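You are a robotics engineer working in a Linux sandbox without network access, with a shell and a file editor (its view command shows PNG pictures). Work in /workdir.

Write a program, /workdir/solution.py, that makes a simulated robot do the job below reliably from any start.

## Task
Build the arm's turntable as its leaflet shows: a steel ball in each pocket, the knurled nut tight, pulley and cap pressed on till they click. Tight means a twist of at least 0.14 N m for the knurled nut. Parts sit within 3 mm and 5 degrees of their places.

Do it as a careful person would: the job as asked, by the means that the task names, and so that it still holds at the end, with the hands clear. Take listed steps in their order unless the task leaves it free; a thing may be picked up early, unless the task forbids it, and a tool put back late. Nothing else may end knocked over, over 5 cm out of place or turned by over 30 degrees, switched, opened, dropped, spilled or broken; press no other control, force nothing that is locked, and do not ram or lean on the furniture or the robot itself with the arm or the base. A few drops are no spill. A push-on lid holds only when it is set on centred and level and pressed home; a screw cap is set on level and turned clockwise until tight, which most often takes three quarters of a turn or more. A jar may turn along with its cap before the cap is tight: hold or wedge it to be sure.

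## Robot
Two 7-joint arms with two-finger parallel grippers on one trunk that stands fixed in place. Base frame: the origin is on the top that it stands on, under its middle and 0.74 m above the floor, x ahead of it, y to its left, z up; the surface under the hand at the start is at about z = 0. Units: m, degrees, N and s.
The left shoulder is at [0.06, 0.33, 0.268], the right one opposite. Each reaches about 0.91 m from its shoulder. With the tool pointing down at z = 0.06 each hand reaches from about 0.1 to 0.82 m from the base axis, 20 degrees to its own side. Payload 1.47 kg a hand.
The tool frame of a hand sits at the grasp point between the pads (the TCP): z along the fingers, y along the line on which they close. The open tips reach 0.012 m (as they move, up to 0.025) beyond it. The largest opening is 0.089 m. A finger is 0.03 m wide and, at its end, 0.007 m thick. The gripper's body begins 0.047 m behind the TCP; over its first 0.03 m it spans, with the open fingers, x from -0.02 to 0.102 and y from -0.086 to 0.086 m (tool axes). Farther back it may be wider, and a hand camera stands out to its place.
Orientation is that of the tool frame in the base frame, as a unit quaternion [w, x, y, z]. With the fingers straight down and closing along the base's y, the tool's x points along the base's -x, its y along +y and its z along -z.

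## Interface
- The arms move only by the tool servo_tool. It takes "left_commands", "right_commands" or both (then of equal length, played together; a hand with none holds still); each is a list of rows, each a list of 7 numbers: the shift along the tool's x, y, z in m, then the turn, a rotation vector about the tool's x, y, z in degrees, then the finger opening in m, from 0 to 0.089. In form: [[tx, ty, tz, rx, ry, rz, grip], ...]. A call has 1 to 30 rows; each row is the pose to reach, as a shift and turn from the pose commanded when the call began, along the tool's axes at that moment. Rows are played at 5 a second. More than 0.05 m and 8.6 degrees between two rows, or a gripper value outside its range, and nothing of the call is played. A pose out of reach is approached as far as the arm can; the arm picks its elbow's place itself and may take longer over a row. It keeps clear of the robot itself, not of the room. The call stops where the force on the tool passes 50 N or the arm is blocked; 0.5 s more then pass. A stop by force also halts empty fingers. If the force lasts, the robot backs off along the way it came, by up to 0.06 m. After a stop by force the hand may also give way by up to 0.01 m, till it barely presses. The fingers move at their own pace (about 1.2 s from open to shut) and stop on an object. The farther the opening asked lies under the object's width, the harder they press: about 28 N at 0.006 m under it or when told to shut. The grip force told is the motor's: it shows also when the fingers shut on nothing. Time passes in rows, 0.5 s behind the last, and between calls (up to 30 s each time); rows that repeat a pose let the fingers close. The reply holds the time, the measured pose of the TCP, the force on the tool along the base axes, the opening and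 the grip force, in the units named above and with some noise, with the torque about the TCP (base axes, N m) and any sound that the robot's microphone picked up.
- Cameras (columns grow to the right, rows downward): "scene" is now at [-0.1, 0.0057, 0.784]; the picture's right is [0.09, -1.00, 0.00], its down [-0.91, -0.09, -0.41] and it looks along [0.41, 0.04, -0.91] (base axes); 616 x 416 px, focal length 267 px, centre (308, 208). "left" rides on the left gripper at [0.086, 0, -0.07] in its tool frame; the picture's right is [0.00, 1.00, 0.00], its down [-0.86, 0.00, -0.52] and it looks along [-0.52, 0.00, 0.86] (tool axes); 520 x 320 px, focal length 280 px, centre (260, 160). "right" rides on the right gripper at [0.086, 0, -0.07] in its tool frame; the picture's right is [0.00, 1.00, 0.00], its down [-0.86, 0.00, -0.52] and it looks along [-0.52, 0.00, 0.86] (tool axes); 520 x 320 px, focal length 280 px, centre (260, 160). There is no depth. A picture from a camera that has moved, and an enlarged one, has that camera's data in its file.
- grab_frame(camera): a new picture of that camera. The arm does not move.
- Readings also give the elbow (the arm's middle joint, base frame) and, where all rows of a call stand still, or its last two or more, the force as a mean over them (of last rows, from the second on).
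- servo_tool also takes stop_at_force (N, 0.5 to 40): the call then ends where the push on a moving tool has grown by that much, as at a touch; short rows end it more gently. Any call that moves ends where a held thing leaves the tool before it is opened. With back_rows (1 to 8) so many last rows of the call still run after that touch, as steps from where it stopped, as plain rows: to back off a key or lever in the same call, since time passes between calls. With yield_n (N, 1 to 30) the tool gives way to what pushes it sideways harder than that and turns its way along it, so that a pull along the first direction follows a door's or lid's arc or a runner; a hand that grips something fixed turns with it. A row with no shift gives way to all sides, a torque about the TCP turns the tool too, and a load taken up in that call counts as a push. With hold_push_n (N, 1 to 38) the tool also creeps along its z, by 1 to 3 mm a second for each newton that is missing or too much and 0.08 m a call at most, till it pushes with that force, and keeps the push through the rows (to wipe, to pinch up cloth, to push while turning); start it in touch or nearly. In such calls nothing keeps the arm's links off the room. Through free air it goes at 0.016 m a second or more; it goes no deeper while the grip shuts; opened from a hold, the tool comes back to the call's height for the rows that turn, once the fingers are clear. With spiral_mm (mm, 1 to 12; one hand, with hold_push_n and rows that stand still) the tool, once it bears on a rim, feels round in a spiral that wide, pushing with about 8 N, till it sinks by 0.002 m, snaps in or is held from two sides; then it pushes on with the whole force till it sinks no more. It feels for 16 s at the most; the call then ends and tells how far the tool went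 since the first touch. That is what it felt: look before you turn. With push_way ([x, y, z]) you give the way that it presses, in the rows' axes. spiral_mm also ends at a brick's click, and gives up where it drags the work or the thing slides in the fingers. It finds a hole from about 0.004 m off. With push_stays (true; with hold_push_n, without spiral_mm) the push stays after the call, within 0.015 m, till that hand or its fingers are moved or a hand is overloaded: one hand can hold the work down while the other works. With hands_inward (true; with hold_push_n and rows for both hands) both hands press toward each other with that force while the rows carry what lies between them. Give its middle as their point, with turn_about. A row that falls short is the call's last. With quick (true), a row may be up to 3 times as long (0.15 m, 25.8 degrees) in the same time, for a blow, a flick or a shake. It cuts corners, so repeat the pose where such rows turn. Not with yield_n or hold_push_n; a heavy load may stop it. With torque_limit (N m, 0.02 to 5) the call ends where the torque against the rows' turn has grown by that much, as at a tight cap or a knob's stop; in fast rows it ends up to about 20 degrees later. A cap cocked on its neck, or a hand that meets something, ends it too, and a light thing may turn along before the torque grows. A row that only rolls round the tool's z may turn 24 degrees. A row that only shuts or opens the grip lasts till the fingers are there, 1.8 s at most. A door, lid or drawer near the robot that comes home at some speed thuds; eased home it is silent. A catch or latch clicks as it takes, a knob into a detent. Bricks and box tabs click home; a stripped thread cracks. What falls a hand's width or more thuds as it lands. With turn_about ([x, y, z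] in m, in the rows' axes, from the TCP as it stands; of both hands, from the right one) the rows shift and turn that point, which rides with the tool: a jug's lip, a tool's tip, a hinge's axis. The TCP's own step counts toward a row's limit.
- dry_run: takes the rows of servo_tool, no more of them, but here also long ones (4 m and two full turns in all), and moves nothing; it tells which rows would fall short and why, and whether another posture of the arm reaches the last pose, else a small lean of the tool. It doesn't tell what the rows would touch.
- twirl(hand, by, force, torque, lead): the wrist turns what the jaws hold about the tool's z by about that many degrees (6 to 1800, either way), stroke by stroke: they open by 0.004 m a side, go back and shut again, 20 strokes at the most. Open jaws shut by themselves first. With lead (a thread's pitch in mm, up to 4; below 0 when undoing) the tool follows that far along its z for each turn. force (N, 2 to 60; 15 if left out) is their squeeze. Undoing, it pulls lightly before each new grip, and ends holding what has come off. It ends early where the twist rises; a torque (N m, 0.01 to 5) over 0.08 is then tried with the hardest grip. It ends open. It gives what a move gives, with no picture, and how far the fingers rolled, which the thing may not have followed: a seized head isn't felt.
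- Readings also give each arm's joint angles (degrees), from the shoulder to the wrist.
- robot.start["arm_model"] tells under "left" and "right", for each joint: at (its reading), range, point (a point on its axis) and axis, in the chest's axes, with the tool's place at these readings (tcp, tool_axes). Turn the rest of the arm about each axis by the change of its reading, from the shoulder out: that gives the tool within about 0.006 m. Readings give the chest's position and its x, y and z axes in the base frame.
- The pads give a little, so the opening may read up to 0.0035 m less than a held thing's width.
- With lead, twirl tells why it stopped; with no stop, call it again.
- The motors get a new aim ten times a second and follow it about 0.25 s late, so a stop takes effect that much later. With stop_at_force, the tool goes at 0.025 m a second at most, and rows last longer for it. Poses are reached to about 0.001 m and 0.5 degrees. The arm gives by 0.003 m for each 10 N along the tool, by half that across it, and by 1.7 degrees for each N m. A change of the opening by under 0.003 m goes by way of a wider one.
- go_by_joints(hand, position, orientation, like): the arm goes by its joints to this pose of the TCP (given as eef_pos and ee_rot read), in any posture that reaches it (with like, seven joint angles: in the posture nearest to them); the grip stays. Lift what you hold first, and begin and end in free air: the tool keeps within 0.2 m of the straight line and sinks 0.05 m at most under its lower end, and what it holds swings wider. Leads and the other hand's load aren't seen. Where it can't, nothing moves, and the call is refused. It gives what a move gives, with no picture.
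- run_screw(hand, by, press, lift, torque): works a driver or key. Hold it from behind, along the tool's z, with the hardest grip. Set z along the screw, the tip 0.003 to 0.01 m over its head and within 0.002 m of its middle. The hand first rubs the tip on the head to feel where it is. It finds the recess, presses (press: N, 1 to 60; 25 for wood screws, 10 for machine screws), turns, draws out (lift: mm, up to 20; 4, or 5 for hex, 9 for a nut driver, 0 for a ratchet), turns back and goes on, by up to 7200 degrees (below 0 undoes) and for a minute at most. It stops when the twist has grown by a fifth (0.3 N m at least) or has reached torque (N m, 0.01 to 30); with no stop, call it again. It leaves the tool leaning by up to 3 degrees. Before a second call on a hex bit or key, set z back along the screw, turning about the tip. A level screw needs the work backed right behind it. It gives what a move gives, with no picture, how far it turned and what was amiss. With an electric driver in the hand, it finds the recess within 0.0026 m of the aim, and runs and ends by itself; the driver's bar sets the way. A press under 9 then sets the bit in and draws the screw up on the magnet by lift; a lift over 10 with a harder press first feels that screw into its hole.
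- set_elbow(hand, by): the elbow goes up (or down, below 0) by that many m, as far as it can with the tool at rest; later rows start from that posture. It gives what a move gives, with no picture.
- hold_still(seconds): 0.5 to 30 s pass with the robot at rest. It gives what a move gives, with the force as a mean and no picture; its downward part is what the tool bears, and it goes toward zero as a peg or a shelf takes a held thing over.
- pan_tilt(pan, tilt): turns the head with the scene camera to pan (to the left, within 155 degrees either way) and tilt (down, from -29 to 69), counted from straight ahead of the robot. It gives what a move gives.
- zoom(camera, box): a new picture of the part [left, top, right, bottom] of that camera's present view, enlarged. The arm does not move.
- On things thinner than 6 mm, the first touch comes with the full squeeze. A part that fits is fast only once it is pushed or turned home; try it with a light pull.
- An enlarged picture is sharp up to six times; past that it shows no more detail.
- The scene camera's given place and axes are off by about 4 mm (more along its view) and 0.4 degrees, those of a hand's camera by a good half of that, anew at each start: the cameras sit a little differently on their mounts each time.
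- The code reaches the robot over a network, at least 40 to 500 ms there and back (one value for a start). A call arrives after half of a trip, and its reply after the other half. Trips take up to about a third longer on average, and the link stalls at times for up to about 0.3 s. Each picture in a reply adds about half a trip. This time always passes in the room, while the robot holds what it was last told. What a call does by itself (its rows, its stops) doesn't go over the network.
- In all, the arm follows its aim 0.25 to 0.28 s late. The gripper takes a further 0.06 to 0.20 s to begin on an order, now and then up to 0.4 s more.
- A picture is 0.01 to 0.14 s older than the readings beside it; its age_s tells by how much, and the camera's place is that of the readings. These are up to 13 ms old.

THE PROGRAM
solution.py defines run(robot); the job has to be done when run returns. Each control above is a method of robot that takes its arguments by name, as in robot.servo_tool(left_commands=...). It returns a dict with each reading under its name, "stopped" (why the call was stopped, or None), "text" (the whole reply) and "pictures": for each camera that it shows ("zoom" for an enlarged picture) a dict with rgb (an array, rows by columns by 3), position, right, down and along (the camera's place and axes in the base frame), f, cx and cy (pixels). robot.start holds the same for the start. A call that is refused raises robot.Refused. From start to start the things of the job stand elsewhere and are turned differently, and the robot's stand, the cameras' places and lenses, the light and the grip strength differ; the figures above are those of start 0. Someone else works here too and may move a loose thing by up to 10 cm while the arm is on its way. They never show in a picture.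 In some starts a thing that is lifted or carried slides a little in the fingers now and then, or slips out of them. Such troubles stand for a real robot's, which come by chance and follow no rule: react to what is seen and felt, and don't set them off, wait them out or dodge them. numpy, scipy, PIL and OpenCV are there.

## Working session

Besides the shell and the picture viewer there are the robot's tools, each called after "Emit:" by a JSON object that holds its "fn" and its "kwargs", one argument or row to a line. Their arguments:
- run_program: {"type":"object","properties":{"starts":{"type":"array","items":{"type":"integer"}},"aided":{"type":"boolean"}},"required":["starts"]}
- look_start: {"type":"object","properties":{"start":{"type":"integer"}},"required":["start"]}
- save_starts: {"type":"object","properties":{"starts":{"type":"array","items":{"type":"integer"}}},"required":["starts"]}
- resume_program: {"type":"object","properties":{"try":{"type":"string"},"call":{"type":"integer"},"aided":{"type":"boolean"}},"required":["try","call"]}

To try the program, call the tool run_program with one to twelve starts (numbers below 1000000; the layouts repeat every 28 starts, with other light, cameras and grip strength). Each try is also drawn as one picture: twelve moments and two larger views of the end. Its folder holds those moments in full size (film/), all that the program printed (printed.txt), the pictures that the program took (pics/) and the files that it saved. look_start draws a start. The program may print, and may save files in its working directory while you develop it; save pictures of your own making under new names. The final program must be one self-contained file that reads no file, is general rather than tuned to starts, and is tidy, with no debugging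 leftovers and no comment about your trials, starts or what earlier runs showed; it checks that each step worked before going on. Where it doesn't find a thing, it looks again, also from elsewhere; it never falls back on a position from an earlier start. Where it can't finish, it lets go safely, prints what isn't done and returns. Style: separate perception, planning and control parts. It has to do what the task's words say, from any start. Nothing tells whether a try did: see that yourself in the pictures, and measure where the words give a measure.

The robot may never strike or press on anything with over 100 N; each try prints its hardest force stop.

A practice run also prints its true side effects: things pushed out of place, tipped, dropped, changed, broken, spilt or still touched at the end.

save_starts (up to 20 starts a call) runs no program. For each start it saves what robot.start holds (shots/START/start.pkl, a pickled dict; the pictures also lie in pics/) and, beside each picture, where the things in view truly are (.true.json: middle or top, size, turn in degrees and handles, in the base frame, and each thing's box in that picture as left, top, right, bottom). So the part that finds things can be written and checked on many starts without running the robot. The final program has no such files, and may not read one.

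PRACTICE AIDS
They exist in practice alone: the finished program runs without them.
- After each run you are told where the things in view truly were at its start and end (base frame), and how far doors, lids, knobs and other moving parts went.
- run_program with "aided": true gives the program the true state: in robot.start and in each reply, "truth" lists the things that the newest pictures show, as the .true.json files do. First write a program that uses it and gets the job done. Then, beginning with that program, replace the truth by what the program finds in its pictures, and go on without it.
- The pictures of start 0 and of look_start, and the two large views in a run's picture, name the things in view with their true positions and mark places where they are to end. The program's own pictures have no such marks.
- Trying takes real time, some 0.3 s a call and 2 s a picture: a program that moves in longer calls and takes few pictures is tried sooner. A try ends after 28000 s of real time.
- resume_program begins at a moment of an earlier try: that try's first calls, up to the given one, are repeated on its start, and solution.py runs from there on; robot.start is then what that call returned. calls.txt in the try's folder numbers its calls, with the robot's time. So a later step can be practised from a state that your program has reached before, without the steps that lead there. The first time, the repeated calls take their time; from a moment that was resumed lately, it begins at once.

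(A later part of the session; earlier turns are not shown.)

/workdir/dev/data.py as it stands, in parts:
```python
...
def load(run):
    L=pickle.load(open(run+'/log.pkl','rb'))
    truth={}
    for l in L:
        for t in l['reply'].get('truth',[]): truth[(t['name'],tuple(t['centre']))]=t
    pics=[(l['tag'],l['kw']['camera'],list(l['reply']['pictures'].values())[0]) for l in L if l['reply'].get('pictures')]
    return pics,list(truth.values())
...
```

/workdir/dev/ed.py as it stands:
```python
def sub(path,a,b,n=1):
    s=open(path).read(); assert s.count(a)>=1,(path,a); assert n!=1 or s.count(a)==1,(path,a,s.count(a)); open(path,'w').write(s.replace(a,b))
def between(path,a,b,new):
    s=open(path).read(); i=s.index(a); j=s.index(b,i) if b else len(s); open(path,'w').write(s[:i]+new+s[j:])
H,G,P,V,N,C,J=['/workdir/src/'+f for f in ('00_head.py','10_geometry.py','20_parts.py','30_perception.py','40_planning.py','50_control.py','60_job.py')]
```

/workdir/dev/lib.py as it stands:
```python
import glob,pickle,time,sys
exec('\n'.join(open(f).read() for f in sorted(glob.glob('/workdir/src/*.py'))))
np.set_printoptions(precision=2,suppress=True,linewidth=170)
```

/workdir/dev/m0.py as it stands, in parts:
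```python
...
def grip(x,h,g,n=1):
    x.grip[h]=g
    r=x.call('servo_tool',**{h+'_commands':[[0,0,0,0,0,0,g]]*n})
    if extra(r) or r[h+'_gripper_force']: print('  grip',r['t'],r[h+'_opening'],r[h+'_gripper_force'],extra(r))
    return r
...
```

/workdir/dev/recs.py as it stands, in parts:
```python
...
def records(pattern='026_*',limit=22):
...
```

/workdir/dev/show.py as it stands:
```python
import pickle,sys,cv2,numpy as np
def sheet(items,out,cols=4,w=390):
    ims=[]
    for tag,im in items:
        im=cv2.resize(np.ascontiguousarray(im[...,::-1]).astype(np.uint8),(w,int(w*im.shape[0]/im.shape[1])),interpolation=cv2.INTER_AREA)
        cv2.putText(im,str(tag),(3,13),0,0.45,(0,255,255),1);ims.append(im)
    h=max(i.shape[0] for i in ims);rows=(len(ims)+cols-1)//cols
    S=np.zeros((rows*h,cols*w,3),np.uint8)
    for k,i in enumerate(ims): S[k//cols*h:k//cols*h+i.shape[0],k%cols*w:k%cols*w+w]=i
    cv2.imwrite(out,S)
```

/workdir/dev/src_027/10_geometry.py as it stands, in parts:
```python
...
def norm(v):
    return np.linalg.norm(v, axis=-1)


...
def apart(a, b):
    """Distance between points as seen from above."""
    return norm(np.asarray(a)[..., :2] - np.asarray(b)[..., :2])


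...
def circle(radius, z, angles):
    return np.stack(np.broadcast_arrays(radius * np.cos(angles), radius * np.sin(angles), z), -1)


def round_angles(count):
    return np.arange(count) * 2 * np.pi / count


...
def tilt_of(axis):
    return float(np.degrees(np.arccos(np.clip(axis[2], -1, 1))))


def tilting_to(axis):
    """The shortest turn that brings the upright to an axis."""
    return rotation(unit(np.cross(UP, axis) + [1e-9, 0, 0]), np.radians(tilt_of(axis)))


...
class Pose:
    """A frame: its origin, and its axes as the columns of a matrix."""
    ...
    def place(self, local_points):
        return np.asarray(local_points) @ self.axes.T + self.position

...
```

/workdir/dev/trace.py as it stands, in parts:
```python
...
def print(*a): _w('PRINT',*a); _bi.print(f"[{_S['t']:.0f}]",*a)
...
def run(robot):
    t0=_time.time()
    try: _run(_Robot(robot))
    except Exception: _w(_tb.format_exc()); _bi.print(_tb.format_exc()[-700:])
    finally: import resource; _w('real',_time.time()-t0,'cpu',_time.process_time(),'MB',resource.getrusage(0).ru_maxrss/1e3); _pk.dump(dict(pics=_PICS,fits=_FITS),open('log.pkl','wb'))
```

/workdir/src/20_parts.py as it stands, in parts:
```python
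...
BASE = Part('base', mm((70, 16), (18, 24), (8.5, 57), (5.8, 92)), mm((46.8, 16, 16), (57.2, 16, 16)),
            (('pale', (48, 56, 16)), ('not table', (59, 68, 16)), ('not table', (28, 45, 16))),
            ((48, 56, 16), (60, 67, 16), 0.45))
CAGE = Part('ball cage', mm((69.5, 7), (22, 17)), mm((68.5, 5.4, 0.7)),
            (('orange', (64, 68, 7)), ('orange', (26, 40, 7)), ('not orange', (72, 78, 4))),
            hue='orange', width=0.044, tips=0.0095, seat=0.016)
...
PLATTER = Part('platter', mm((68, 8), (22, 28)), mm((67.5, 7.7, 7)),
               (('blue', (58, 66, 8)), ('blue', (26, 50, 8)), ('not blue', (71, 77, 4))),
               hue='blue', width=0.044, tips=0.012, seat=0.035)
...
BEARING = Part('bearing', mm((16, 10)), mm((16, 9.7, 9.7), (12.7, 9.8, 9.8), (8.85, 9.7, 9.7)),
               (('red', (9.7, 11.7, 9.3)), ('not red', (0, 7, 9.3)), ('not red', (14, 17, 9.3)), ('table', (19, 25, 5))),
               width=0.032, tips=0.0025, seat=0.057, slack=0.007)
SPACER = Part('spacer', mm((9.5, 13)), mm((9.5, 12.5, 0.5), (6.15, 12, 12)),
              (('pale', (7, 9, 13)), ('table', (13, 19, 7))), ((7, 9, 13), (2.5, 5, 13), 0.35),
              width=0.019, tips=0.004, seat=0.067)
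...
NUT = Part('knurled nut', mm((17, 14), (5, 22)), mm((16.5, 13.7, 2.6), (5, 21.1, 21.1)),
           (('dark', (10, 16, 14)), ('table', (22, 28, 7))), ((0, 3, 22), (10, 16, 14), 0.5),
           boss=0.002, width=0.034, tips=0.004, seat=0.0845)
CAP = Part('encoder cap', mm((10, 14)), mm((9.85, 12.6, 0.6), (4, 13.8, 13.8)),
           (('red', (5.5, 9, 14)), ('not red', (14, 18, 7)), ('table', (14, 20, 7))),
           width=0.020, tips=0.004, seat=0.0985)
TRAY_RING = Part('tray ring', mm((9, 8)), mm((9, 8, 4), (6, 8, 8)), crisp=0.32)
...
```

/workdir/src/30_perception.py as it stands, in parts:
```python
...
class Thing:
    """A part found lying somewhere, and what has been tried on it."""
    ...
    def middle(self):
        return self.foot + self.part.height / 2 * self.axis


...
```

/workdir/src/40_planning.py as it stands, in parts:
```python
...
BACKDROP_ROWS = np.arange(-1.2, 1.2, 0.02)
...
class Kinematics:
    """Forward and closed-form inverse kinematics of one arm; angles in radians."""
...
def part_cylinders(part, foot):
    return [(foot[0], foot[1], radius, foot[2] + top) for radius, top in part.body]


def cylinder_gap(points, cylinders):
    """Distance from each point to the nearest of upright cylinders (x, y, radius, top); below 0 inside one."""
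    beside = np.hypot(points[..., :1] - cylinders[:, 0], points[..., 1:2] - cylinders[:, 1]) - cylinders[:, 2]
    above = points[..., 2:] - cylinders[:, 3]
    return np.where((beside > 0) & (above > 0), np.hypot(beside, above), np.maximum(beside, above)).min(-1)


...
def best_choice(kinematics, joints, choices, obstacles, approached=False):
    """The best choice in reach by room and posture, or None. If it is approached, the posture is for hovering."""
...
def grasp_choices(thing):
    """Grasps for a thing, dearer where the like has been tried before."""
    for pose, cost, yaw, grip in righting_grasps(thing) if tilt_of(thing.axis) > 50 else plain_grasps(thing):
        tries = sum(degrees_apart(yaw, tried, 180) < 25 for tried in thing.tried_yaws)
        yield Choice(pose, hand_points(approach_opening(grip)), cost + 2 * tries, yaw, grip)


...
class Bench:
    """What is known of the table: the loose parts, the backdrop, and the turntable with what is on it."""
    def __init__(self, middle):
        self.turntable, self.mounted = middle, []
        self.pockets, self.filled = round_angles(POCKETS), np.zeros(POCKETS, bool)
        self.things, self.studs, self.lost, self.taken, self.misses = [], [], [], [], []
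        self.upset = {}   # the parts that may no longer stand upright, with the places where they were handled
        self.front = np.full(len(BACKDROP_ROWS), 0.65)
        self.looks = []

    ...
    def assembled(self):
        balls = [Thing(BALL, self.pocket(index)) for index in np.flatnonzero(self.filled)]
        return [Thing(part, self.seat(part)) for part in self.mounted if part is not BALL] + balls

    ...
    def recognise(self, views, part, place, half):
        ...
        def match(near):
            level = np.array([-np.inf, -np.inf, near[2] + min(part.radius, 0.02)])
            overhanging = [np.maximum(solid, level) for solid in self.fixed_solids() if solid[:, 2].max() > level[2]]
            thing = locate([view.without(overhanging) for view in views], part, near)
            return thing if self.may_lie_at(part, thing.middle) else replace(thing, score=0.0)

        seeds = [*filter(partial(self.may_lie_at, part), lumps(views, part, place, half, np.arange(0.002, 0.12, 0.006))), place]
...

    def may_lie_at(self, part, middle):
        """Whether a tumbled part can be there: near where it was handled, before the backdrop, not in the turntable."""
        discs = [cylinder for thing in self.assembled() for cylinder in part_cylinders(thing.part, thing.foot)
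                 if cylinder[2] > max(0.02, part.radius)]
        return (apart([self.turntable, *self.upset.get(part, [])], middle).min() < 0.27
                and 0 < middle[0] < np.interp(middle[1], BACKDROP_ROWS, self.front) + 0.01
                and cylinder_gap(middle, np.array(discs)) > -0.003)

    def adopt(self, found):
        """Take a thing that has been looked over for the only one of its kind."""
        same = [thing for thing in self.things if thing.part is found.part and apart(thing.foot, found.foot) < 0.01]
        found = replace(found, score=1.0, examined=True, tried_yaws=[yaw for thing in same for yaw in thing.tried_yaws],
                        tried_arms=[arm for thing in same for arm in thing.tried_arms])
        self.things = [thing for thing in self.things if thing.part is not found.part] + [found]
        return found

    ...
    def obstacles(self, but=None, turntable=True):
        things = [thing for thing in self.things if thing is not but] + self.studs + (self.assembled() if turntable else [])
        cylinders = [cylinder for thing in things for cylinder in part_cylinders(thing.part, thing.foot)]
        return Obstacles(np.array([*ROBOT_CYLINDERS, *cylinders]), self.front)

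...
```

```bash
cd /workdir; cat dev/tr.sh; dev/tr.sh 029_start113 800 1240 230 | grep -vE 'go_by| pic |servo' | head -90; python3 dev/wash.py 029
```

```text
#!/bin/sh
# tr.sh run from to : trace between sim times
awk -v a=$2 -v b=$3 '{t=substr($1,2)+0; if(t>=a&&t<=b) print}' $(ls -d /workdir/runs/$1)/trace.txt | grep -v '\] park' | sed 's/stopped in row \([0-9]*\) ([a-z]* hand): the force on the tool changed by as much as w.*/TOUCH row \1/; s/, /,/g; s/\.0\b//g' | cut -c1-${4:-190}
[804s c442]   fit knurled nut at [393.8,-383.7,0] shift [0.1,-0] support 0.96 err[-0.2,-0.7,0] z0 tilt1
[804s c442]   inspect_grip ([0.5,-0,18.1],'was',[0.6,-0,18.1])
[807s c444] bring_over_spindle right
[811s c446] PRINT knurled nut: the right arm was stopped in row 19 (right hand): the held thing left the tool; the commanded pose is now the measured one
[811s c446] clear_hands
[814s c449] look_round 
[817s c453]   studs [('r',249,-154),('r',249,-196),('r',375,-154),('r',291,-154),('r',333,-155)]
[817s c453]   detect [('nut',321,-197,0.57)]
[817s c453] look_over knurled nut 
[833s c463]   RECOGNISE knurled nut 5 pics to 119 0.04 ([399,4,2],'tilt',109,'score',0.82,'stray') TRUE ([313,-194,21],90)
[833s c463] put_right knurled nut
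[833s c463]   plan_grasp ('left',[389.9,8.5,5.8],None)
[833s c463]   plan_grasp ('right',[389.9,8.5,5.8],None)
[833s c463] PRINT knurled nut: it lies out of reach
[833s c463] clear_hands
[841s c464] look_round 
[843s c466]   detect []
[843s c466] look_for_stray knurled nut 
[843s c466] look_over knurled nut  
[859s c476]   on spindle None err[21.9,232.5,-1] z0.001 tilt90
[859s c476]   RECOGNISE knurled nut 5 pics to 125 0.09 ([391,-6,16],'tilt',73,'score',0.67,'stray') TRUE ([313,-194,21],90)
[859s c476] look_over knurled nut 
[882s c486]   RECOGNISE knurled nut 5 pics to 130 0.04 ([393,5,4],'tilt',71,'score',0.84,'stray') TRUE ([313,-194,21],90)
[882s c486] put_right knurled nut
[882s c486]   plan_grasp ('left',[402.2,-0.2,0.3],None)
[882s c486]   plan_grasp ('right',[402.2,-0.2,0.3],None)
[882s c486] PRINT knurled nut: it lies out of reach
[882s c486] clear_hands
[891s c487] look_round 
[893s c489]   studs [('r',293,-151)]
[893s c489]   detect []
[893s c489] look_over knurled nut 
[908s c499]   RECOGNISE knurled nut 5 pics to 136 0.04 ([395,9,4],'tilt',69,'score',0.88,'stray') TRUE ([313,-194,21],90)
[908s c499] put_right knurled nut
[908s c499]   plan_grasp ('left',[404.3,4.1,0.5],None)
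[908s c499]   plan_grasp ('right',[404.3,4.1,0.5],None)
[908s c499] PRINT knurled nut: it lies out of reach
[908s c499] clear_hands
[916s c500] look_round 
[918s c502]   detect []
[918s c502] look_over knurled nut 
[933s c512]   RECOGNISE knurled nut 5 pics to 142 0.04 ([401,11,-1],'tilt',111,'score',0.9,'stray') TRUE ([313,-194,21],90)
[933s c512] put_right knurled nut
[933s c512]   plan_grasp ('left',[391.3,15,2.9],None)
[933s c512]   plan_grasp ('right',[391.3,15,2.9],None)
[933s c512] PRINT knurled nut: it lies out of reach
[933s c512] clear_hands
[939s c513] look_round 
[941s c515]   studs [('r',388,-138)]
[941s c515]   detect []
[941s c515] look_for_stray knurled nut 
[941s c515] look_over knurled nut  
[957s c525]   on spindle None err[21.9,232.5,-1] z0.001 tilt90
[957s c525]   RECOGNISE knurled nut 5 pics to 148 0.09 ([394,-12,14],'tilt',107,'score',0.67,'stray') TRUE ([313,-194,21],90)
[957s c525] look_over knurled nut 
[981s c535]   RECOGNISE knurled nut 5 pics to 153 0.04 ([403,15,3],'tilt',112,'score',0.91,'stray') TRUE ([313,-194,21],90)
[981s c535] put_right knurled nut
[981s c535]   plan_grasp ('left',[393.6,18.3,7.4],None)
[981s c535]   plan_grasp ('right',[393.6,18.3,7.4],None)
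[981s c535] PRINT knurled nut: it lies out of reach
[981s c535] clear_hands
[988s c536] look_round 
[990s c538]   detect []
[990s c538] look_for_stray knurled nut 
[990s c538] look_over knurled nut  
[1006s c548]   on spindle None err[21.9,232.5,-1] z0.001 tilt90
[1006s c548]   RECOGNISE knurled nut 5 pics to 159 0.09 ([406,8,12],'tilt',100,'score',0.7,'stray') TRUE ([313,-194,21],90)
[1006s c548] look_over knurled nut 
[1028s c558]   RECOGNISE knurled nut 5 pics to 164 0.04 ([396,11,5],'tilt',68,'score',0.92,'stray') TRUE ([313,-194,21],90)
[1028s c558] put_right knurled nut
[1028s c558]   plan_grasp ('left',[405.5,6.8,1.3],None)
[1028s c558]   plan_grasp ('right',[405.5,6.8,1.3],None)
[1028s c558] PRINT knurled nut: it lies out of reach
[1028s c558] clear_hands
[1034s c559] look_round 
[1036s c561]   detect []
[1036s c561] look_over knurled nut 
[1050s c571]   RECOGNISE knurled nut 5 pics to 170 0.04 ([401,23,6],'tilt',70,'score',0.96,'stray') TRUE ([313,-194,21],90)
[1050s c571] put_right knurled nut
[1050s c571]   plan_grasp ('left',[410.6,20.7,1.8],None)
[1050s c571]   plan_grasp ('right',[410.6,20.7,1.8],None)
[1050s c571] PRINT knurled nut: it lies out of reach
[1050s c571] clear_hands
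[1057s c572] look_round 
[1059s c574]   detect []
[1059s c574] look_over knurled nut 
[1074s c584]   RECOGNISE knurled nut 5 pics to 176 0.04 ([405,42,0],'tilt',107,'score',0.8,'stray') TRUE ([313,-194,21],90)
[1074s c584] look_over knurled nut 
[1093s c594]   RECOGNISE knurled nut 5 pics to 181 0.04 ([403,49,-2],'tilt',106,'score',0.8,'stray') TRUE ([313,-194,21],90)
[1093s c594] look_over knurled nut 
029_start112 y300 p0 a0.0 c0.0) z6.9/8 t0 o25.0 Fz 0.6:ok
029_start113 y180 p21 a10.7 c0.26) z4.0/4 t0 o25.3 Fz 3.3: the right arm was stopped in ro
029_start117 y180 p21 a10.7 c0.68) z4.0/4 t0 o25.7 Fz 0.3: the right arm was stopped in ro
029_start118 y120 p0 a0.0 c0.0) z4.0/4 t0 o25.9 Fz 0.3:ok
029_start120 y180 p21 a10.7 c0.34) z4.0/4 t5 o25.9 Fz -0.4:ok
029_start122 y105 p21 a10.7 c0.34) z4.0/4 t5 o25.0 Fz -0.1:ok
029_start124 y330 p0 a0.0 c0.43) z4.0/4 t4 o26.0 Fz 3.6:ok
029_start125 y345 p12 a10.7 c0.0) z4.0/4 t4 o25.8 Fz 2.2:ok
```

```bash
cd /workdir; dev/tr.sh 029_start113 1090 1240 230 | grep -vE 'go_by| pic |servo' | head -70; cd dev; python3 log.py 3 029_start113: 114 115 116 117 118 119
```

```text
[1093s c594]   RECOGNISE knurled nut 5 pics to 181 0.04 ([403,49,-2],'tilt',106,'score',0.8,'stray') TRUE ([313,-194,21],90)
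[1093s c594] look_over knurled nut 
[1111s c604]   RECOGNISE knurled nut 5 pics to 186 0.04 ([394,7,4],'tilt',68,'score',0.77,'stray') TRUE ([313,-194,21],90)
[1111s c604] look_over knurled nut 
[1130s c614]   RECOGNISE knurled nut 5 pics to 191 0.04 ([406,31,0],'tilt',112,'score',0.87,'stray') TRUE ([313,-194,21],90)
[1130s c614] put_right knurled nut
[1130s c614]   plan_grasp ('left',[395.8,32.5,4.1],None)
[1130s c614]   plan_grasp ('right',[395.8,32.5,4.1],None)
[1130s c614] PRINT knurled nut: it lies out of reach
[1130s c614] clear_hands
[1137s c615] look_round 
[1139s c617]   detect []
[1139s c617] look_for_stray knurled nut 
[1139s c617] look_over knurled nut  
[1154s c627]   on spindle None err[21.9,232.5,-1] z0.001 tilt90
[1154s c627]   RECOGNISE knurled nut 5 pics to 197 0.09 ([401,11,14],'tilt',80,'score',0.7,'stray') TRUE ([313,-194,21],90)
[1154s c627] look_over knurled nut 
[1178s c637]   RECOGNISE knurled nut 5 pics to 202 0.04 ([403,12,5],'tilt',112,'score',0.95,'stray') TRUE ([313,-194,21],90)
[1178s c637] put_right knurled nut
[1178s c637]   plan_grasp ('left',[393.4,15.5,9.4],(159,-55,42,[-10.1,0,17],25.41,2.44))
[1178s c637]   plan_grasp ('right',[393.4,15.5,9.4],(159,-55,42,[-10.1,0,17],25.71,2.44))
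[1178s c637] grasp right knurled nut
[1178s c637]   plan_grasp ('right',[393.4,15.5,9.4],(159,-55,42,[-10.1,0,17],25.71,2.44))
[1190s c639]   plan_grasp ('right',[393.4,15.5,9.4],(159,-55,42,[-10.1,0,17],25.22,2.44))
[1190s c639] PRINT knurled nut: the fingers have no room round it
[1190s c639] clear_hands
[1192s c642] put_right knurled nut
[1192s c642]   plan_grasp ('left',[393.4,15.5,9.4],(159,-55,42,[-10.1,0,17],25.41,2.44))
[1192s c642]   plan_grasp ('right',[393.4,15.5,9.4],(159,-55,42,[-10.1,0,17],25.25,2.44))
[1192s c642] grasp left knurled nut
[1196s c643]   plan_grasp ('left',[393.4,15.5,9.4],(159,-55,42,[-10.1,0,17],25.41,2.44))
[1200s c645]   plan_grasp ('left',[393.4,15.5,9.4],(159,-55,42,[-10.1,0,17],25.2,2.44))
[1200s c645] PRINT knurled nut: the fingers have no room round it
[1200s c645] clear_hands
[1203s c648] put_right knurled nut
[1203s c648]   plan_grasp ('left',[393.4,15.5,9.4],(159,-55,42,[-10.1,0,17],25.23,2.44))
[1203s c648]   plan_grasp ('right',[393.4,15.5,9.4],(159,-55,42,[-10.1,0,17],25.42,2.44))
[1203s c648] grasp left knurled nut
[1203s c648]   plan_grasp ('left',[393.4,15.5,9.4],(159,-55,42,[-10.1,0,17],25.23,2.44))
[1206s c650]   plan_grasp ('left',[393.4,15.5,9.4],(159,-55,42,[-10.1,0,17],25.2,2.44))
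[1206s c650] PRINT knurled nut: the fingers have no room round it
[1206s c650] clear_hands
[1208s c653] put_right knurled nut
[1208s c653]   plan_grasp ('left',[393.4,15.5,9.4],(159,-55,42,[-10.1,0,17],25.23,2.44))
[1208s c653]   plan_grasp ('right',[393.4,15.5,9.4],(159,-55,42,[-10.1,0,17],25.42,2.44))
[1208s c653] grasp right knurled nut
[1211s c654]   plan_grasp ('right',[393.4,15.5,9.4],(159,-55,42,[-10.1,0,17],25.42,2.44))
[1216s c656]   plan_grasp ('right',[393.4,15.5,9.4],(159,-55,42,[-10.1,0,17],25.21,2.44))
[1216s c656] PRINT knurled nut: the fingers have no room round it
[1216s c656] clear_hands
[1218s c659] put_right knurled nut
[1218s c659]   plan_grasp ('left',[393.4,15.5,9.4],(159,-55,42,[-10.1,0,17],25.41,2.44))
[1218s c659]   plan_grasp ('right',[393.4,15.5,9.4],(159,-55,42,[-10.1,0,17],25.25,2.44))
[1218s c659] grasp right knurled nut
[1218s c659]   plan_grasp ('right',[393.4,15.5,9.4],(159,-55,42,[-10.1,0,17],25.25,2.44))
[1221s c661]   plan_grasp ('right',[393.4,15.5,9.4],(159,-55,42,[-10.1,0,17],25.21,2.44))
[1221s c661] PRINT knurled nut: the fingers have no room round it
[1221s c661] clear_hands
[1224s c664] put_right knurled nut
[1224s c664]   plan_grasp ('left',[393.4,15.5,9.4],(159,-55,42,[-10.1,0,17],25.41,2.44))
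[1224s c664]   plan_grasp ('right',[393.4,15.5,9.4],(159,-55,42,[-10.1,0,17],25.25,2.44))
[1224s c664] grasp left knurled nut
[1227s c665]   plan_grasp ('left',[393.4,15.5,9.4],(159,-55,42,[-10.1,0,17],25.41,2.44))
[1231s c667]   plan_grasp ('left',[393.4,15.5,9.4],(159,-55,42,[-10.1,0,17],25.2,2.44))
[1231s c667] PRINT knurled nut: the fingers have no room round it
[1231s c667] clear_hands
[1234s c670] put_right knurled nut
[1234s c670]   plan_grasp ('left',[393.4,15.5,9.4],(159,-55,42,[-10.1,0,17],25.23,2.44))
[1234s c670]   plan_grasp ('right',[393.4,15.5,9.4],(159,-55,42,[-10.1,0,17],25.43,2.44))
[1234s c670] grasp left knurled nut
```

View /workdir/m.png

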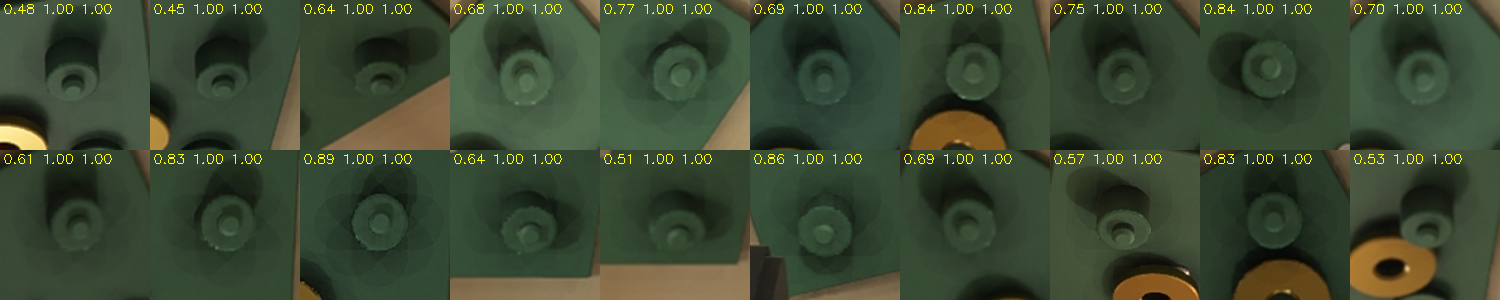

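View /workdir/dev/m.png

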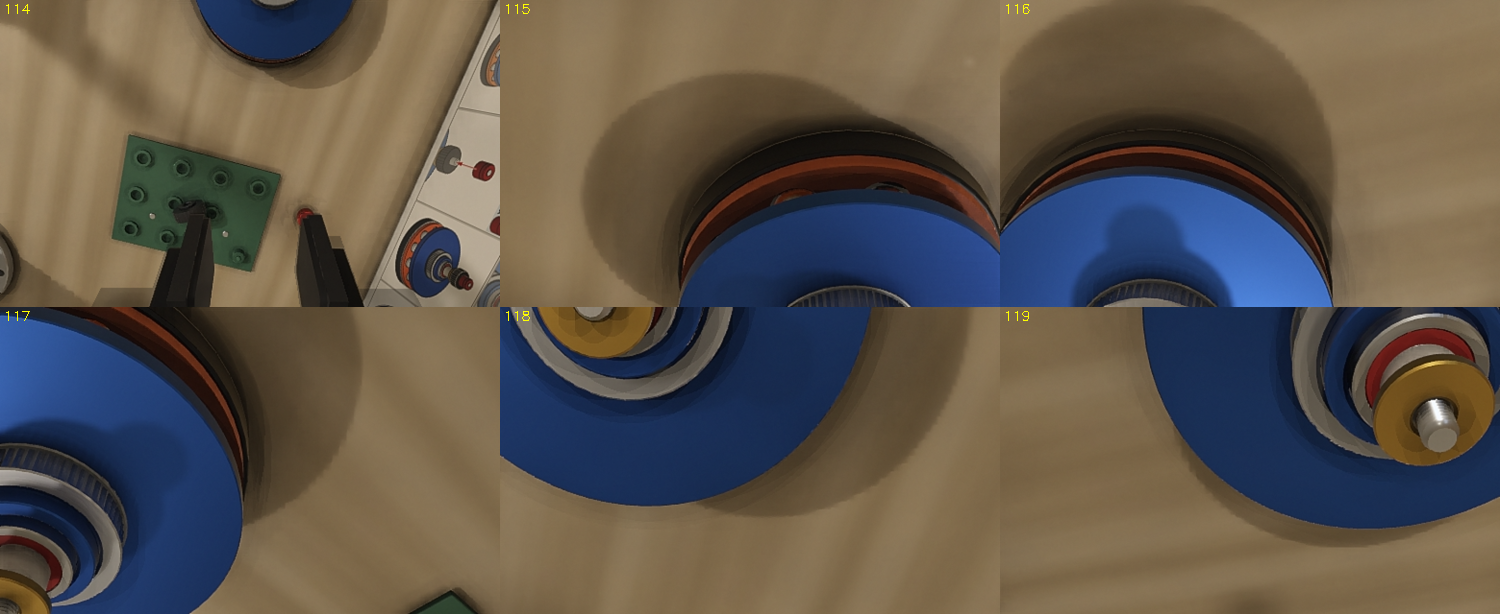

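```bash
cd /workdir/dev; cat log.py; cat t_rec.py
```

```text
import sys; sys.path.insert(0,'dev')
from lib import *
from show import sheet
PARTS={P.name:P for P in (BASE,)+ORDER}
_N={'base':'turntable base','bearing':'sealed bearing','spacer':'nylon spacer','washer':'brass washer','pulley':'toothed pulley'}
class Log:
    def __init__(s,run):
        s.run=sorted(glob.glob(f'/workdir/runs/{run}*'),key=len)[0]; d=pickle.load(open(s.run+'/log.pkl','rb')); s.pics,s.fits=d['pics'],d['fits']
    def pic(s,i):
        p=dict(s.pics[i]['pic']); p['rgb']=cv2.imdecode(np.frombuffer(p['rgb'],np.uint8),1); return p
    def view(s,i):
        f=next((f for f in s.fits if f['pic']==i),None) or s.pics[i]
        p=s.pic(i); v=View(p,f['wood'] if f.get('wood') is not None else commonest_chroma(p['rgb']))
        if 'view' in f: v.pose=Pose(*f['view']); v.clear=np.unpackbits(f['clear'])[:v.clear.size].reshape(v.clear.shape).astype(np.float32)
        return v
    def truth(s,i,part,near):
        T=[t for t in s.pics[i]['truth'] if t['name']==_N.get(part.name,part.name)]
        if not T: return None
        t=min(T,key=lambda t:apart(t['centre'],near)); return at_height(t['centre'],t['foot_top_z'][0])
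    def draw(s,i,k=2):
        v=s.view(i); im=(v.rgb*(0.75+0.25*v.clear[...,None])).astype(np.uint8); im=cv2.resize(im,None,fx=k,fy=k,interpolation=cv2.INTER_CUBIC)
        for f in s.fits:
            if f['pic']==i:
                for p in (Outline(v,PARTS[f['part']],Pose(*f['pose']),0.002).pixels[::2]+0.5)*k-0.5: cv2.circle(im,(int(p[0]*16),int(p[1]*16)),28,(0,255,0),-1,cv2.LINE_AA,4)
        return im
if __name__=='__main__':
    items=[]
    cols=int(sys.argv[1])
    for a in sys.argv[2:]:
        if ':' in a: L=Log(a[:-1]); continue
        items.append((a,L.draw(int(a))))
    sheet(items,'m.png',cols=cols,w=min(780,1500//cols))
from recs import *
for L,idx,P,R,B,T in records(sys.argv[1] if len(sys.argv)>1 else '026_*',14):
    V=[L.view(i) for i in idx]; B.front[:]=0.56; t=B.recognise(V,P,R['place'],R['half'])
    old=R['found']; ref=np.array(T['centre']) if T else None
    ok='?' if T is None else 'T' if norm(t.middle-ref)<0.008 else 'F' if apart(ref,R['place'])>R['half'] else 'MISS'
    print(P.name.split()[-1],ok,f'{t.score:.2f}',f'{L.run[-2:]}/{idx[-1]}',round(tilt_of(t.axis)),T['tilt'] if ok=='T' else '',np.round((t.middle-ref)*1000,1) if ok=='T' else '',flush=True)
```

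```bash
cd /workdir/dev; cat recs.py; cat > t_pl.py <<'E'
from recs import *
import itertools
for pat in ('026_*','027_*','028_*','029_*'):
  for L,idx,P,R,B,T in records(pat,99):
    if not R['found']: continue
    foot,axis,score=R['found']; t=Thing(P,foot,score,axis)
    if score<0.6: continue
    ref=np.array(T['centre']) if T else None
    ok='?' if T is None else 'T' if norm(t.middle-ref)<0.008 else 'F'
    rim=Pose(foot,tilting_to(axis)).place(circle(P.radius,np.array([[P.boss],[P.body[0,1]]]),round_angles(24)).reshape(-1,3))
    discs=np.array([c for th in B.assembled() for c in part_cylinders(th.part,th.foot) if c[2]>0.025])
    print(ok,P.name.split()[-1],f'{score:.2f}',f'{L.run[-12:]}/{idx[-1]}',R['half'],'table',round(rim[:,2].min()*1000,1),'discs',round(cylinder_gap(rim,discs).min()*1000,1),flush=True)
E
python3 t_pl.py > /tmp/pl.txt; grep -c . /tmp/pl.txt; grep '^T' /tmp/pl.txt | awk '$7<-1.5||$9<-1.5'; echo; grep -v '^T' /tmp/pl.txt
```

```text
from t_loc import *
from log import _N
def records(pattern='026_*',limit=22):
    for r in sorted(glob.glob(f'/workdir/runs/{pattern}/log.pkl')):
        L=Log(r.split('/')[-2]); n=0
        for i,p in enumerate(L.pics):
            if 'rec' in p:
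                R=p['rec']; P=PARTS[R['part']]; idx=list(range(i-R['n']+1,i+1)); n+=1
                if n>limit: break
                B=Bench(R['turntable']); B.mounted=[PARTS[m] for m in R['mounted']]; B.pockets=round_angles(10)
                T=[t for k in idx for t in L.pics[k]['truth'] if t['name']==_N.get(P.name,P.name)]
                yield L,idx,P,R,B,(T[0] if T else None)
if __name__=='__main__':
    items=[]
    for L,idx,P,R,B,T in records():
        if not R['found']: continue
        f,a,s=R['found']; V=[L.view(i) for i in idx]; c=f+P.body[0,1]/2*a
        e=np.mean([Silhouette(v,P).evidence(c[None],a[None],0.0002)[...,0] for v in V],0)
        ok='?' if T is None else 'T' if norm(f+P.height/2*a-T['centre'])<0.008 else 'F'
        if P in (NUT,SPACER,CAP,PULLEY): print(L.run[-2:],idx[-1],P.name[-6:],ok,round(tilt_of(a)),round(s,2),e[:,0]/np.maximum(e[:,1],0.4),round(e[0,1],2))
        if (L.run[-2:],idx[-1]) in(('28',29),('28',35),('28',127),('29',34),('38',73),('31',57)): items+=[(f'{L.run[-2:]} {i}',overlay(v,P,c,a)) for i,v in zip(idx,V)]
    sheet(items,'m.png',cols=5,w=230)
152
T nut 0.77 /026_start28/29 0.04 table -2.7 discs 59.8
T nut 0.64 /026_start28/35 0.04 table -2.1 discs 177.0
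T nut 0.72 /026_start28/46 0.09 table -1.9 discs 176.8
T cage 0.92 /026_start38/52 0.04 table -1.9 discs 4.3
T cage 1.07 /028_start84/28 0.04 table -3.3 discs -1.4
T cage 1.15 /028_start84/41 0.04 table -1.9 discs 1.0

F nut 0.62 /026_start28/360 0.04 table -18.1 discs -13.9
? nut 0.72 /026_start29/73 0.04 table -2.8 discs 65.8
? nut 0.63 /026_start29/79 0.04 table -0.1 discs 48.4
? nut 0.65 /026_start29/85 0.04 table -0.0 discs 48.4
? nut 0.69 /026_start29/95 0.09 table 1.0 discs 49.4
? nut 0.62 /026_start29/100 0.04 table -0.4 discs 48.5
? nut 0.64 /026_start29/174 0.04 table 0.0 discs 48.7
? nut 0.60 /026_start29/184 0.04 table -3.1 discs 389.4
? nut 0.63 /026_start29/248 0.04 table -3.4 discs 389.0
? nut 0.61 /026_start29/275 0.04 table -18.1 discs -15.5
? nut 0.62 /026_start29/446 0.04 table -2.9 discs 387.8
? nut 0.62 /026_start29/580 0.04 table -3.3 discs 389.0
? cap 0.82 /026_start31/39 0.04 table -0.6 discs 66.7
? cap 0.78 /026_start31/45 0.04 table 0.7 discs 76.2
? cap 0.85 /026_start31/51 0.04 table -0.6 discs 67.8
? cap 0.80 /026_start31/57 0.04 table 0.2 discs 78.0
? cap 0.78 /026_start31/68 0.04 table 0.1 discs 138.9
? cap 0.91 /026_start31/74 0.04 table 0.0 discs 81.2
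? washer 0.94 /026_start31/98 0.04 table 0.0 discs 69.4
? cap 0.88 /026_start41/51 0.04 table -1.0 discs 132.0
? cap 0.76 /026_start41/57 0.04 table 0.3 discs 63.6
? cap 0.88 /026_start41/63 0.04 table -0.9 discs 49.6
? cap 0.77 /026_start41/69 0.04 table -1.0 discs 99.8
? cap 0.92 /026_start41/75 0.04 table 0.0 discs 56.6
? pulley 1.05 /028_start85/73 0.04 table 0.0 discs 15.8
? nut 1.18 /028_start85/149 0.04 table 2.0 discs 67.8
? cap 1.17 /028_start85/165 0.04 table -0.7 discs 107.7
? cap 1.16 /028_start85/171 0.04 table 0.3 discs 73.3
? cap 1.18 /028_start85/177 0.04 table 0.0 discs 88.5
? nut 0.63 /028_start87/125 0.09 table 15.1 discs 38.8
? nut 1.11 /028_start87/136 0.04 table 0.3 discs 60.6
? nut 1.18 /028_start87/142 0.04 table 2.0 discs 81.3
? cap 1.17 /028_start87/158 0.04 table 0.0 discs 57.1
F washer 0.62 /028_start89/171 0.04 table -1.3 discs 292.6
F washer 0.62 /028_start89/179 0.04 table -0.8 discs 296.7
F washer 0.60 /028_start89/190 0.04 table 3.9 discs 290.3
F washer 0.63 /028_start89/211 0.04 table 7.0 discs 294.3
F washer 0.66 /028_start89/217 0.04 table 2.8 discs 297.0
F washer 0.91 /028_start89/223 0.04 table -5.9 discs 459.7
F washer 0.90 /028_start89/228 0.04 table -6.6 discs 459.2
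F washer 0.90 /028_start89/233 0.04 table -6.1 discs 459.3
F washer 0.91 /028_start89/238 0.04 table -6.2 discs 459.0
F washer 0.90 /028_start89/243 0.04 table -6.1 discs 459.2
F washer 0.90 /028_start89/248 0.04 table -6.4 discs 459.3
F washer 0.90 /028_start89/253 0.04 table -6.6 discs 459.2
F washer 0.91 /028_start89/258 0.04 table -6.4 discs 459.2
F washer 0.90 /028_start89/263 0.04 table -6.3 discs 459.0
F washer 0.90 /028_start89/268 0.04 table -6.0 discs 459.3
? nut 1.10 /028_start92/119 0.09 table 41.9 discs -1.1
? nut 1.16 /028_start92/124 0.04 table 42.1 discs -0.9
? cap 1.11 /028_start92/141 0.09 table 43.0 discs 0.0
? cap 1.08 /028_start92/146 0.04 table 43.0 discs 0.0
F nut 0.92 /028_start94/186 0.04 table -17.7 discs -22.3
F nut 0.95 /028_start94/192 0.04 table -17.2 discs -21.4
F nut 0.88 /028_start94/198 0.04 table -16.5 discs -20.0
F nut 0.82 /028_start94/204 0.04 table -17.6 discs -18.6
F nut 0.90 /028_start94/210 0.04 table -17.7 discs -21.2
F nut 0.89 /028_start94/216 0.04 table -18.1 discs -13.9
? nut 0.83 /028_start94/222 0.04 table -19.1 discs -15.1
F nut 0.89 /028_start94/228 0.04 table -17.4 discs -20.6
F nut 0.87 /028_start94/234 0.04 table -20.2 discs -22.0
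F nut 0.76 /028_start94/240 0.04 table -20.9 discs -15.1
? nut 1.16 /028_start97/113 0.04 table 2.0 discs 28.8
? cap 1.07 /028_start97/129 0.04 table 43.0 discs 0.0
F nut 0.82 029_start113/119 0.04 table -14.8 discs -11.1
F nut 0.67 029_start113/125 0.09 table -2.9 discs -5.9
F nut 0.84 029_start113/130 0.04 table -15.0 discs -11.2
F nut 0.88 029_start113/136 0.04 table -14.6 discs -11.7
F nut 0.90 029_start113/142 0.04 table -17.8 discs -13.0
F nut 0.67 029_start113/148 0.09 table -3.1 discs -5.5
F nut 0.91 029_start113/153 0.04 table -13.6 discs -12.5
F nut 0.70 029_start113/159 0.09 table -5.1 discs -4.7
F nut 0.92 029_start113/164 0.04 table -13.7 discs -11.8
F nut 0.96 029_start113/170 0.04 table -13.5 discs -11.1
F nut 0.80 029_start113/176 0.04 table -17.0 discs -13.8
F nut 0.80 029_start113/181 0.04 table -19.1 discs -14.6
F nut 0.77 029_start113/186 0.04 table -15.4 discs -11.7
F nut 0.87 029_start113/191 0.04 table -16.8 discs -13.2
F nut 0.70 029_start113/197 0.09 table -4.2 discs -4.8
F nut 0.95 029_start113/202 0.04 table -11.6 discs -11.7
```

```bash
cd /workdir/dev; cat > e.py <<'E'
from ed import *
sub(N,"""            return thing if self.may_lie_at(part, thing.middle) else replace(thing, score=0.0)
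""","""            return thing if self.may_lie_at(part, thing.middle) and not self.is_sunk(thing) else replace(thing, score=0.0)
""")
between(N,"    def may_lie_at(","    def adopt(",'''    def discs(self, wider_than):
        """The wide cylinders of the turntable."""
        return np.array([cylinder for thing in self.assembled() for cylinder in part_cylinders(thing.part, thing.foot)
                         if cylinder[2] > wider_than])

    def may_lie_at(self, part, middle):
        """Whether a tumbled part can be there: near where it was handled, before the backdrop, not in the turntable."""
        return (apart([self.turntable, *self.upset.get(part, [])], middle).min() < 0.27
                and 0 < middle[0] < np.interp(middle[1], BACKDROP_ROWS, self.front) + 0.01
                and cylinder_gap(middle, self.discs(max(0.02, part.radius))) > -0.003
                and all(apart(middle, thing.middle) > part.radius for thing in self.shunned if thing.part is part))

    def is_sunk(self, thing):
        """Whether a thing would stick in the table or in the turntable if it lay like that."""
        part, pose = thing.part, Pose(thing.foot, tilting_to(thing.axis))
        rim = pose.place(circle(part.radius, np.array([[part.boss], [part.body[0, 1]]]), round_angles(24)))
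        return min(rim[..., 2].min(), cylinder_gap(rim, self.discs(0.025)).min()) < -0.004 - 0.03 * part.radius

''')
sub(N,"self.things, self.studs, self.lost, self.taken, self.misses = [], [], [], [], []","self.things, self.studs, self.lost, self.taken, self.shunned, self.misses = [], [], [], [], [], []")
E
python3 e.py; cat > t_nt.py <<'E'
from log import *
st=pickle.load(open('/workdir/shots/1/start.pkl','rb'))
K=Kinematics(st['arm_model']['right'],np.array(st['chest position'])); q=np.radians(st['right_joint angles'])
B=Bench(np.array([0.336,0.039,0])); B.mounted=[BASE,CAGE,PLATTER]; B.front[:]=0.55
B.studs=[Thing(TRAY_RING,np.array([x,y,0])) for x in (0.2495,0.2915,0.3335,0.3755) for y in (-0.153,-0.195,-0.237) if (x,y)!=(0.3755,-0.195)]
for P,z in ((NUT,0.021),(CAP,0.014),(SPACER,0.0135),(BEARING,0.02)):
  for a in (0,45,90):
    ax=circle(1,0,np.radians(a)); t=Thing(P,np.array([0.313,-0.194,z])-P.height/2*ax,1.0,ax,True)
    c=best_choice(K,q,grasp_choices(t),B.obstacles(),True)
    print(P.name,a,c and (round(c.yaw),round(c.grip.pitch),c.grip.endwise,round(tilt_of(c.grip.lean)),round(c.cost,1),round(c.crowding,2)))
E
python3 t_nt.py
```

```text
knurled nut 0 (180, -55, False, 35, np.float64(0.8), 0.0)
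knurled nut 45 (225, -55, False, 35, np.float64(0.6), 0.0)
knurled nut 90 (270, -55, False, 35, np.float64(0.4), 0.0)
encoder cap 0 (180, -55, False, 35, np.float64(1.2), 0.0)
encoder cap 45 (225, -55, False, 35, np.float64(1.1), np.float64(0.17))
encoder cap 90 (270, -55, False, 35, np.float64(0.9), np.float64(0.17))
spacer 0 (180, -55, False, 35, np.float64(1.2), 0.0)
spacer 45 (225, -55, False, 35, np.float64(1.2), np.float64(0.18))
spacer 90 (270, -55, False, 35, np.float64(1.0), np.float64(0.18))
bearing 0 (180, -55, False, 35, np.float64(0.8), 0.0)
bearing 45 (225, -55, False, 35, np.float64(0.6), 0.0)
bearing 90 (270, -55, False, 35, np.float64(0.4), 0.0)
```

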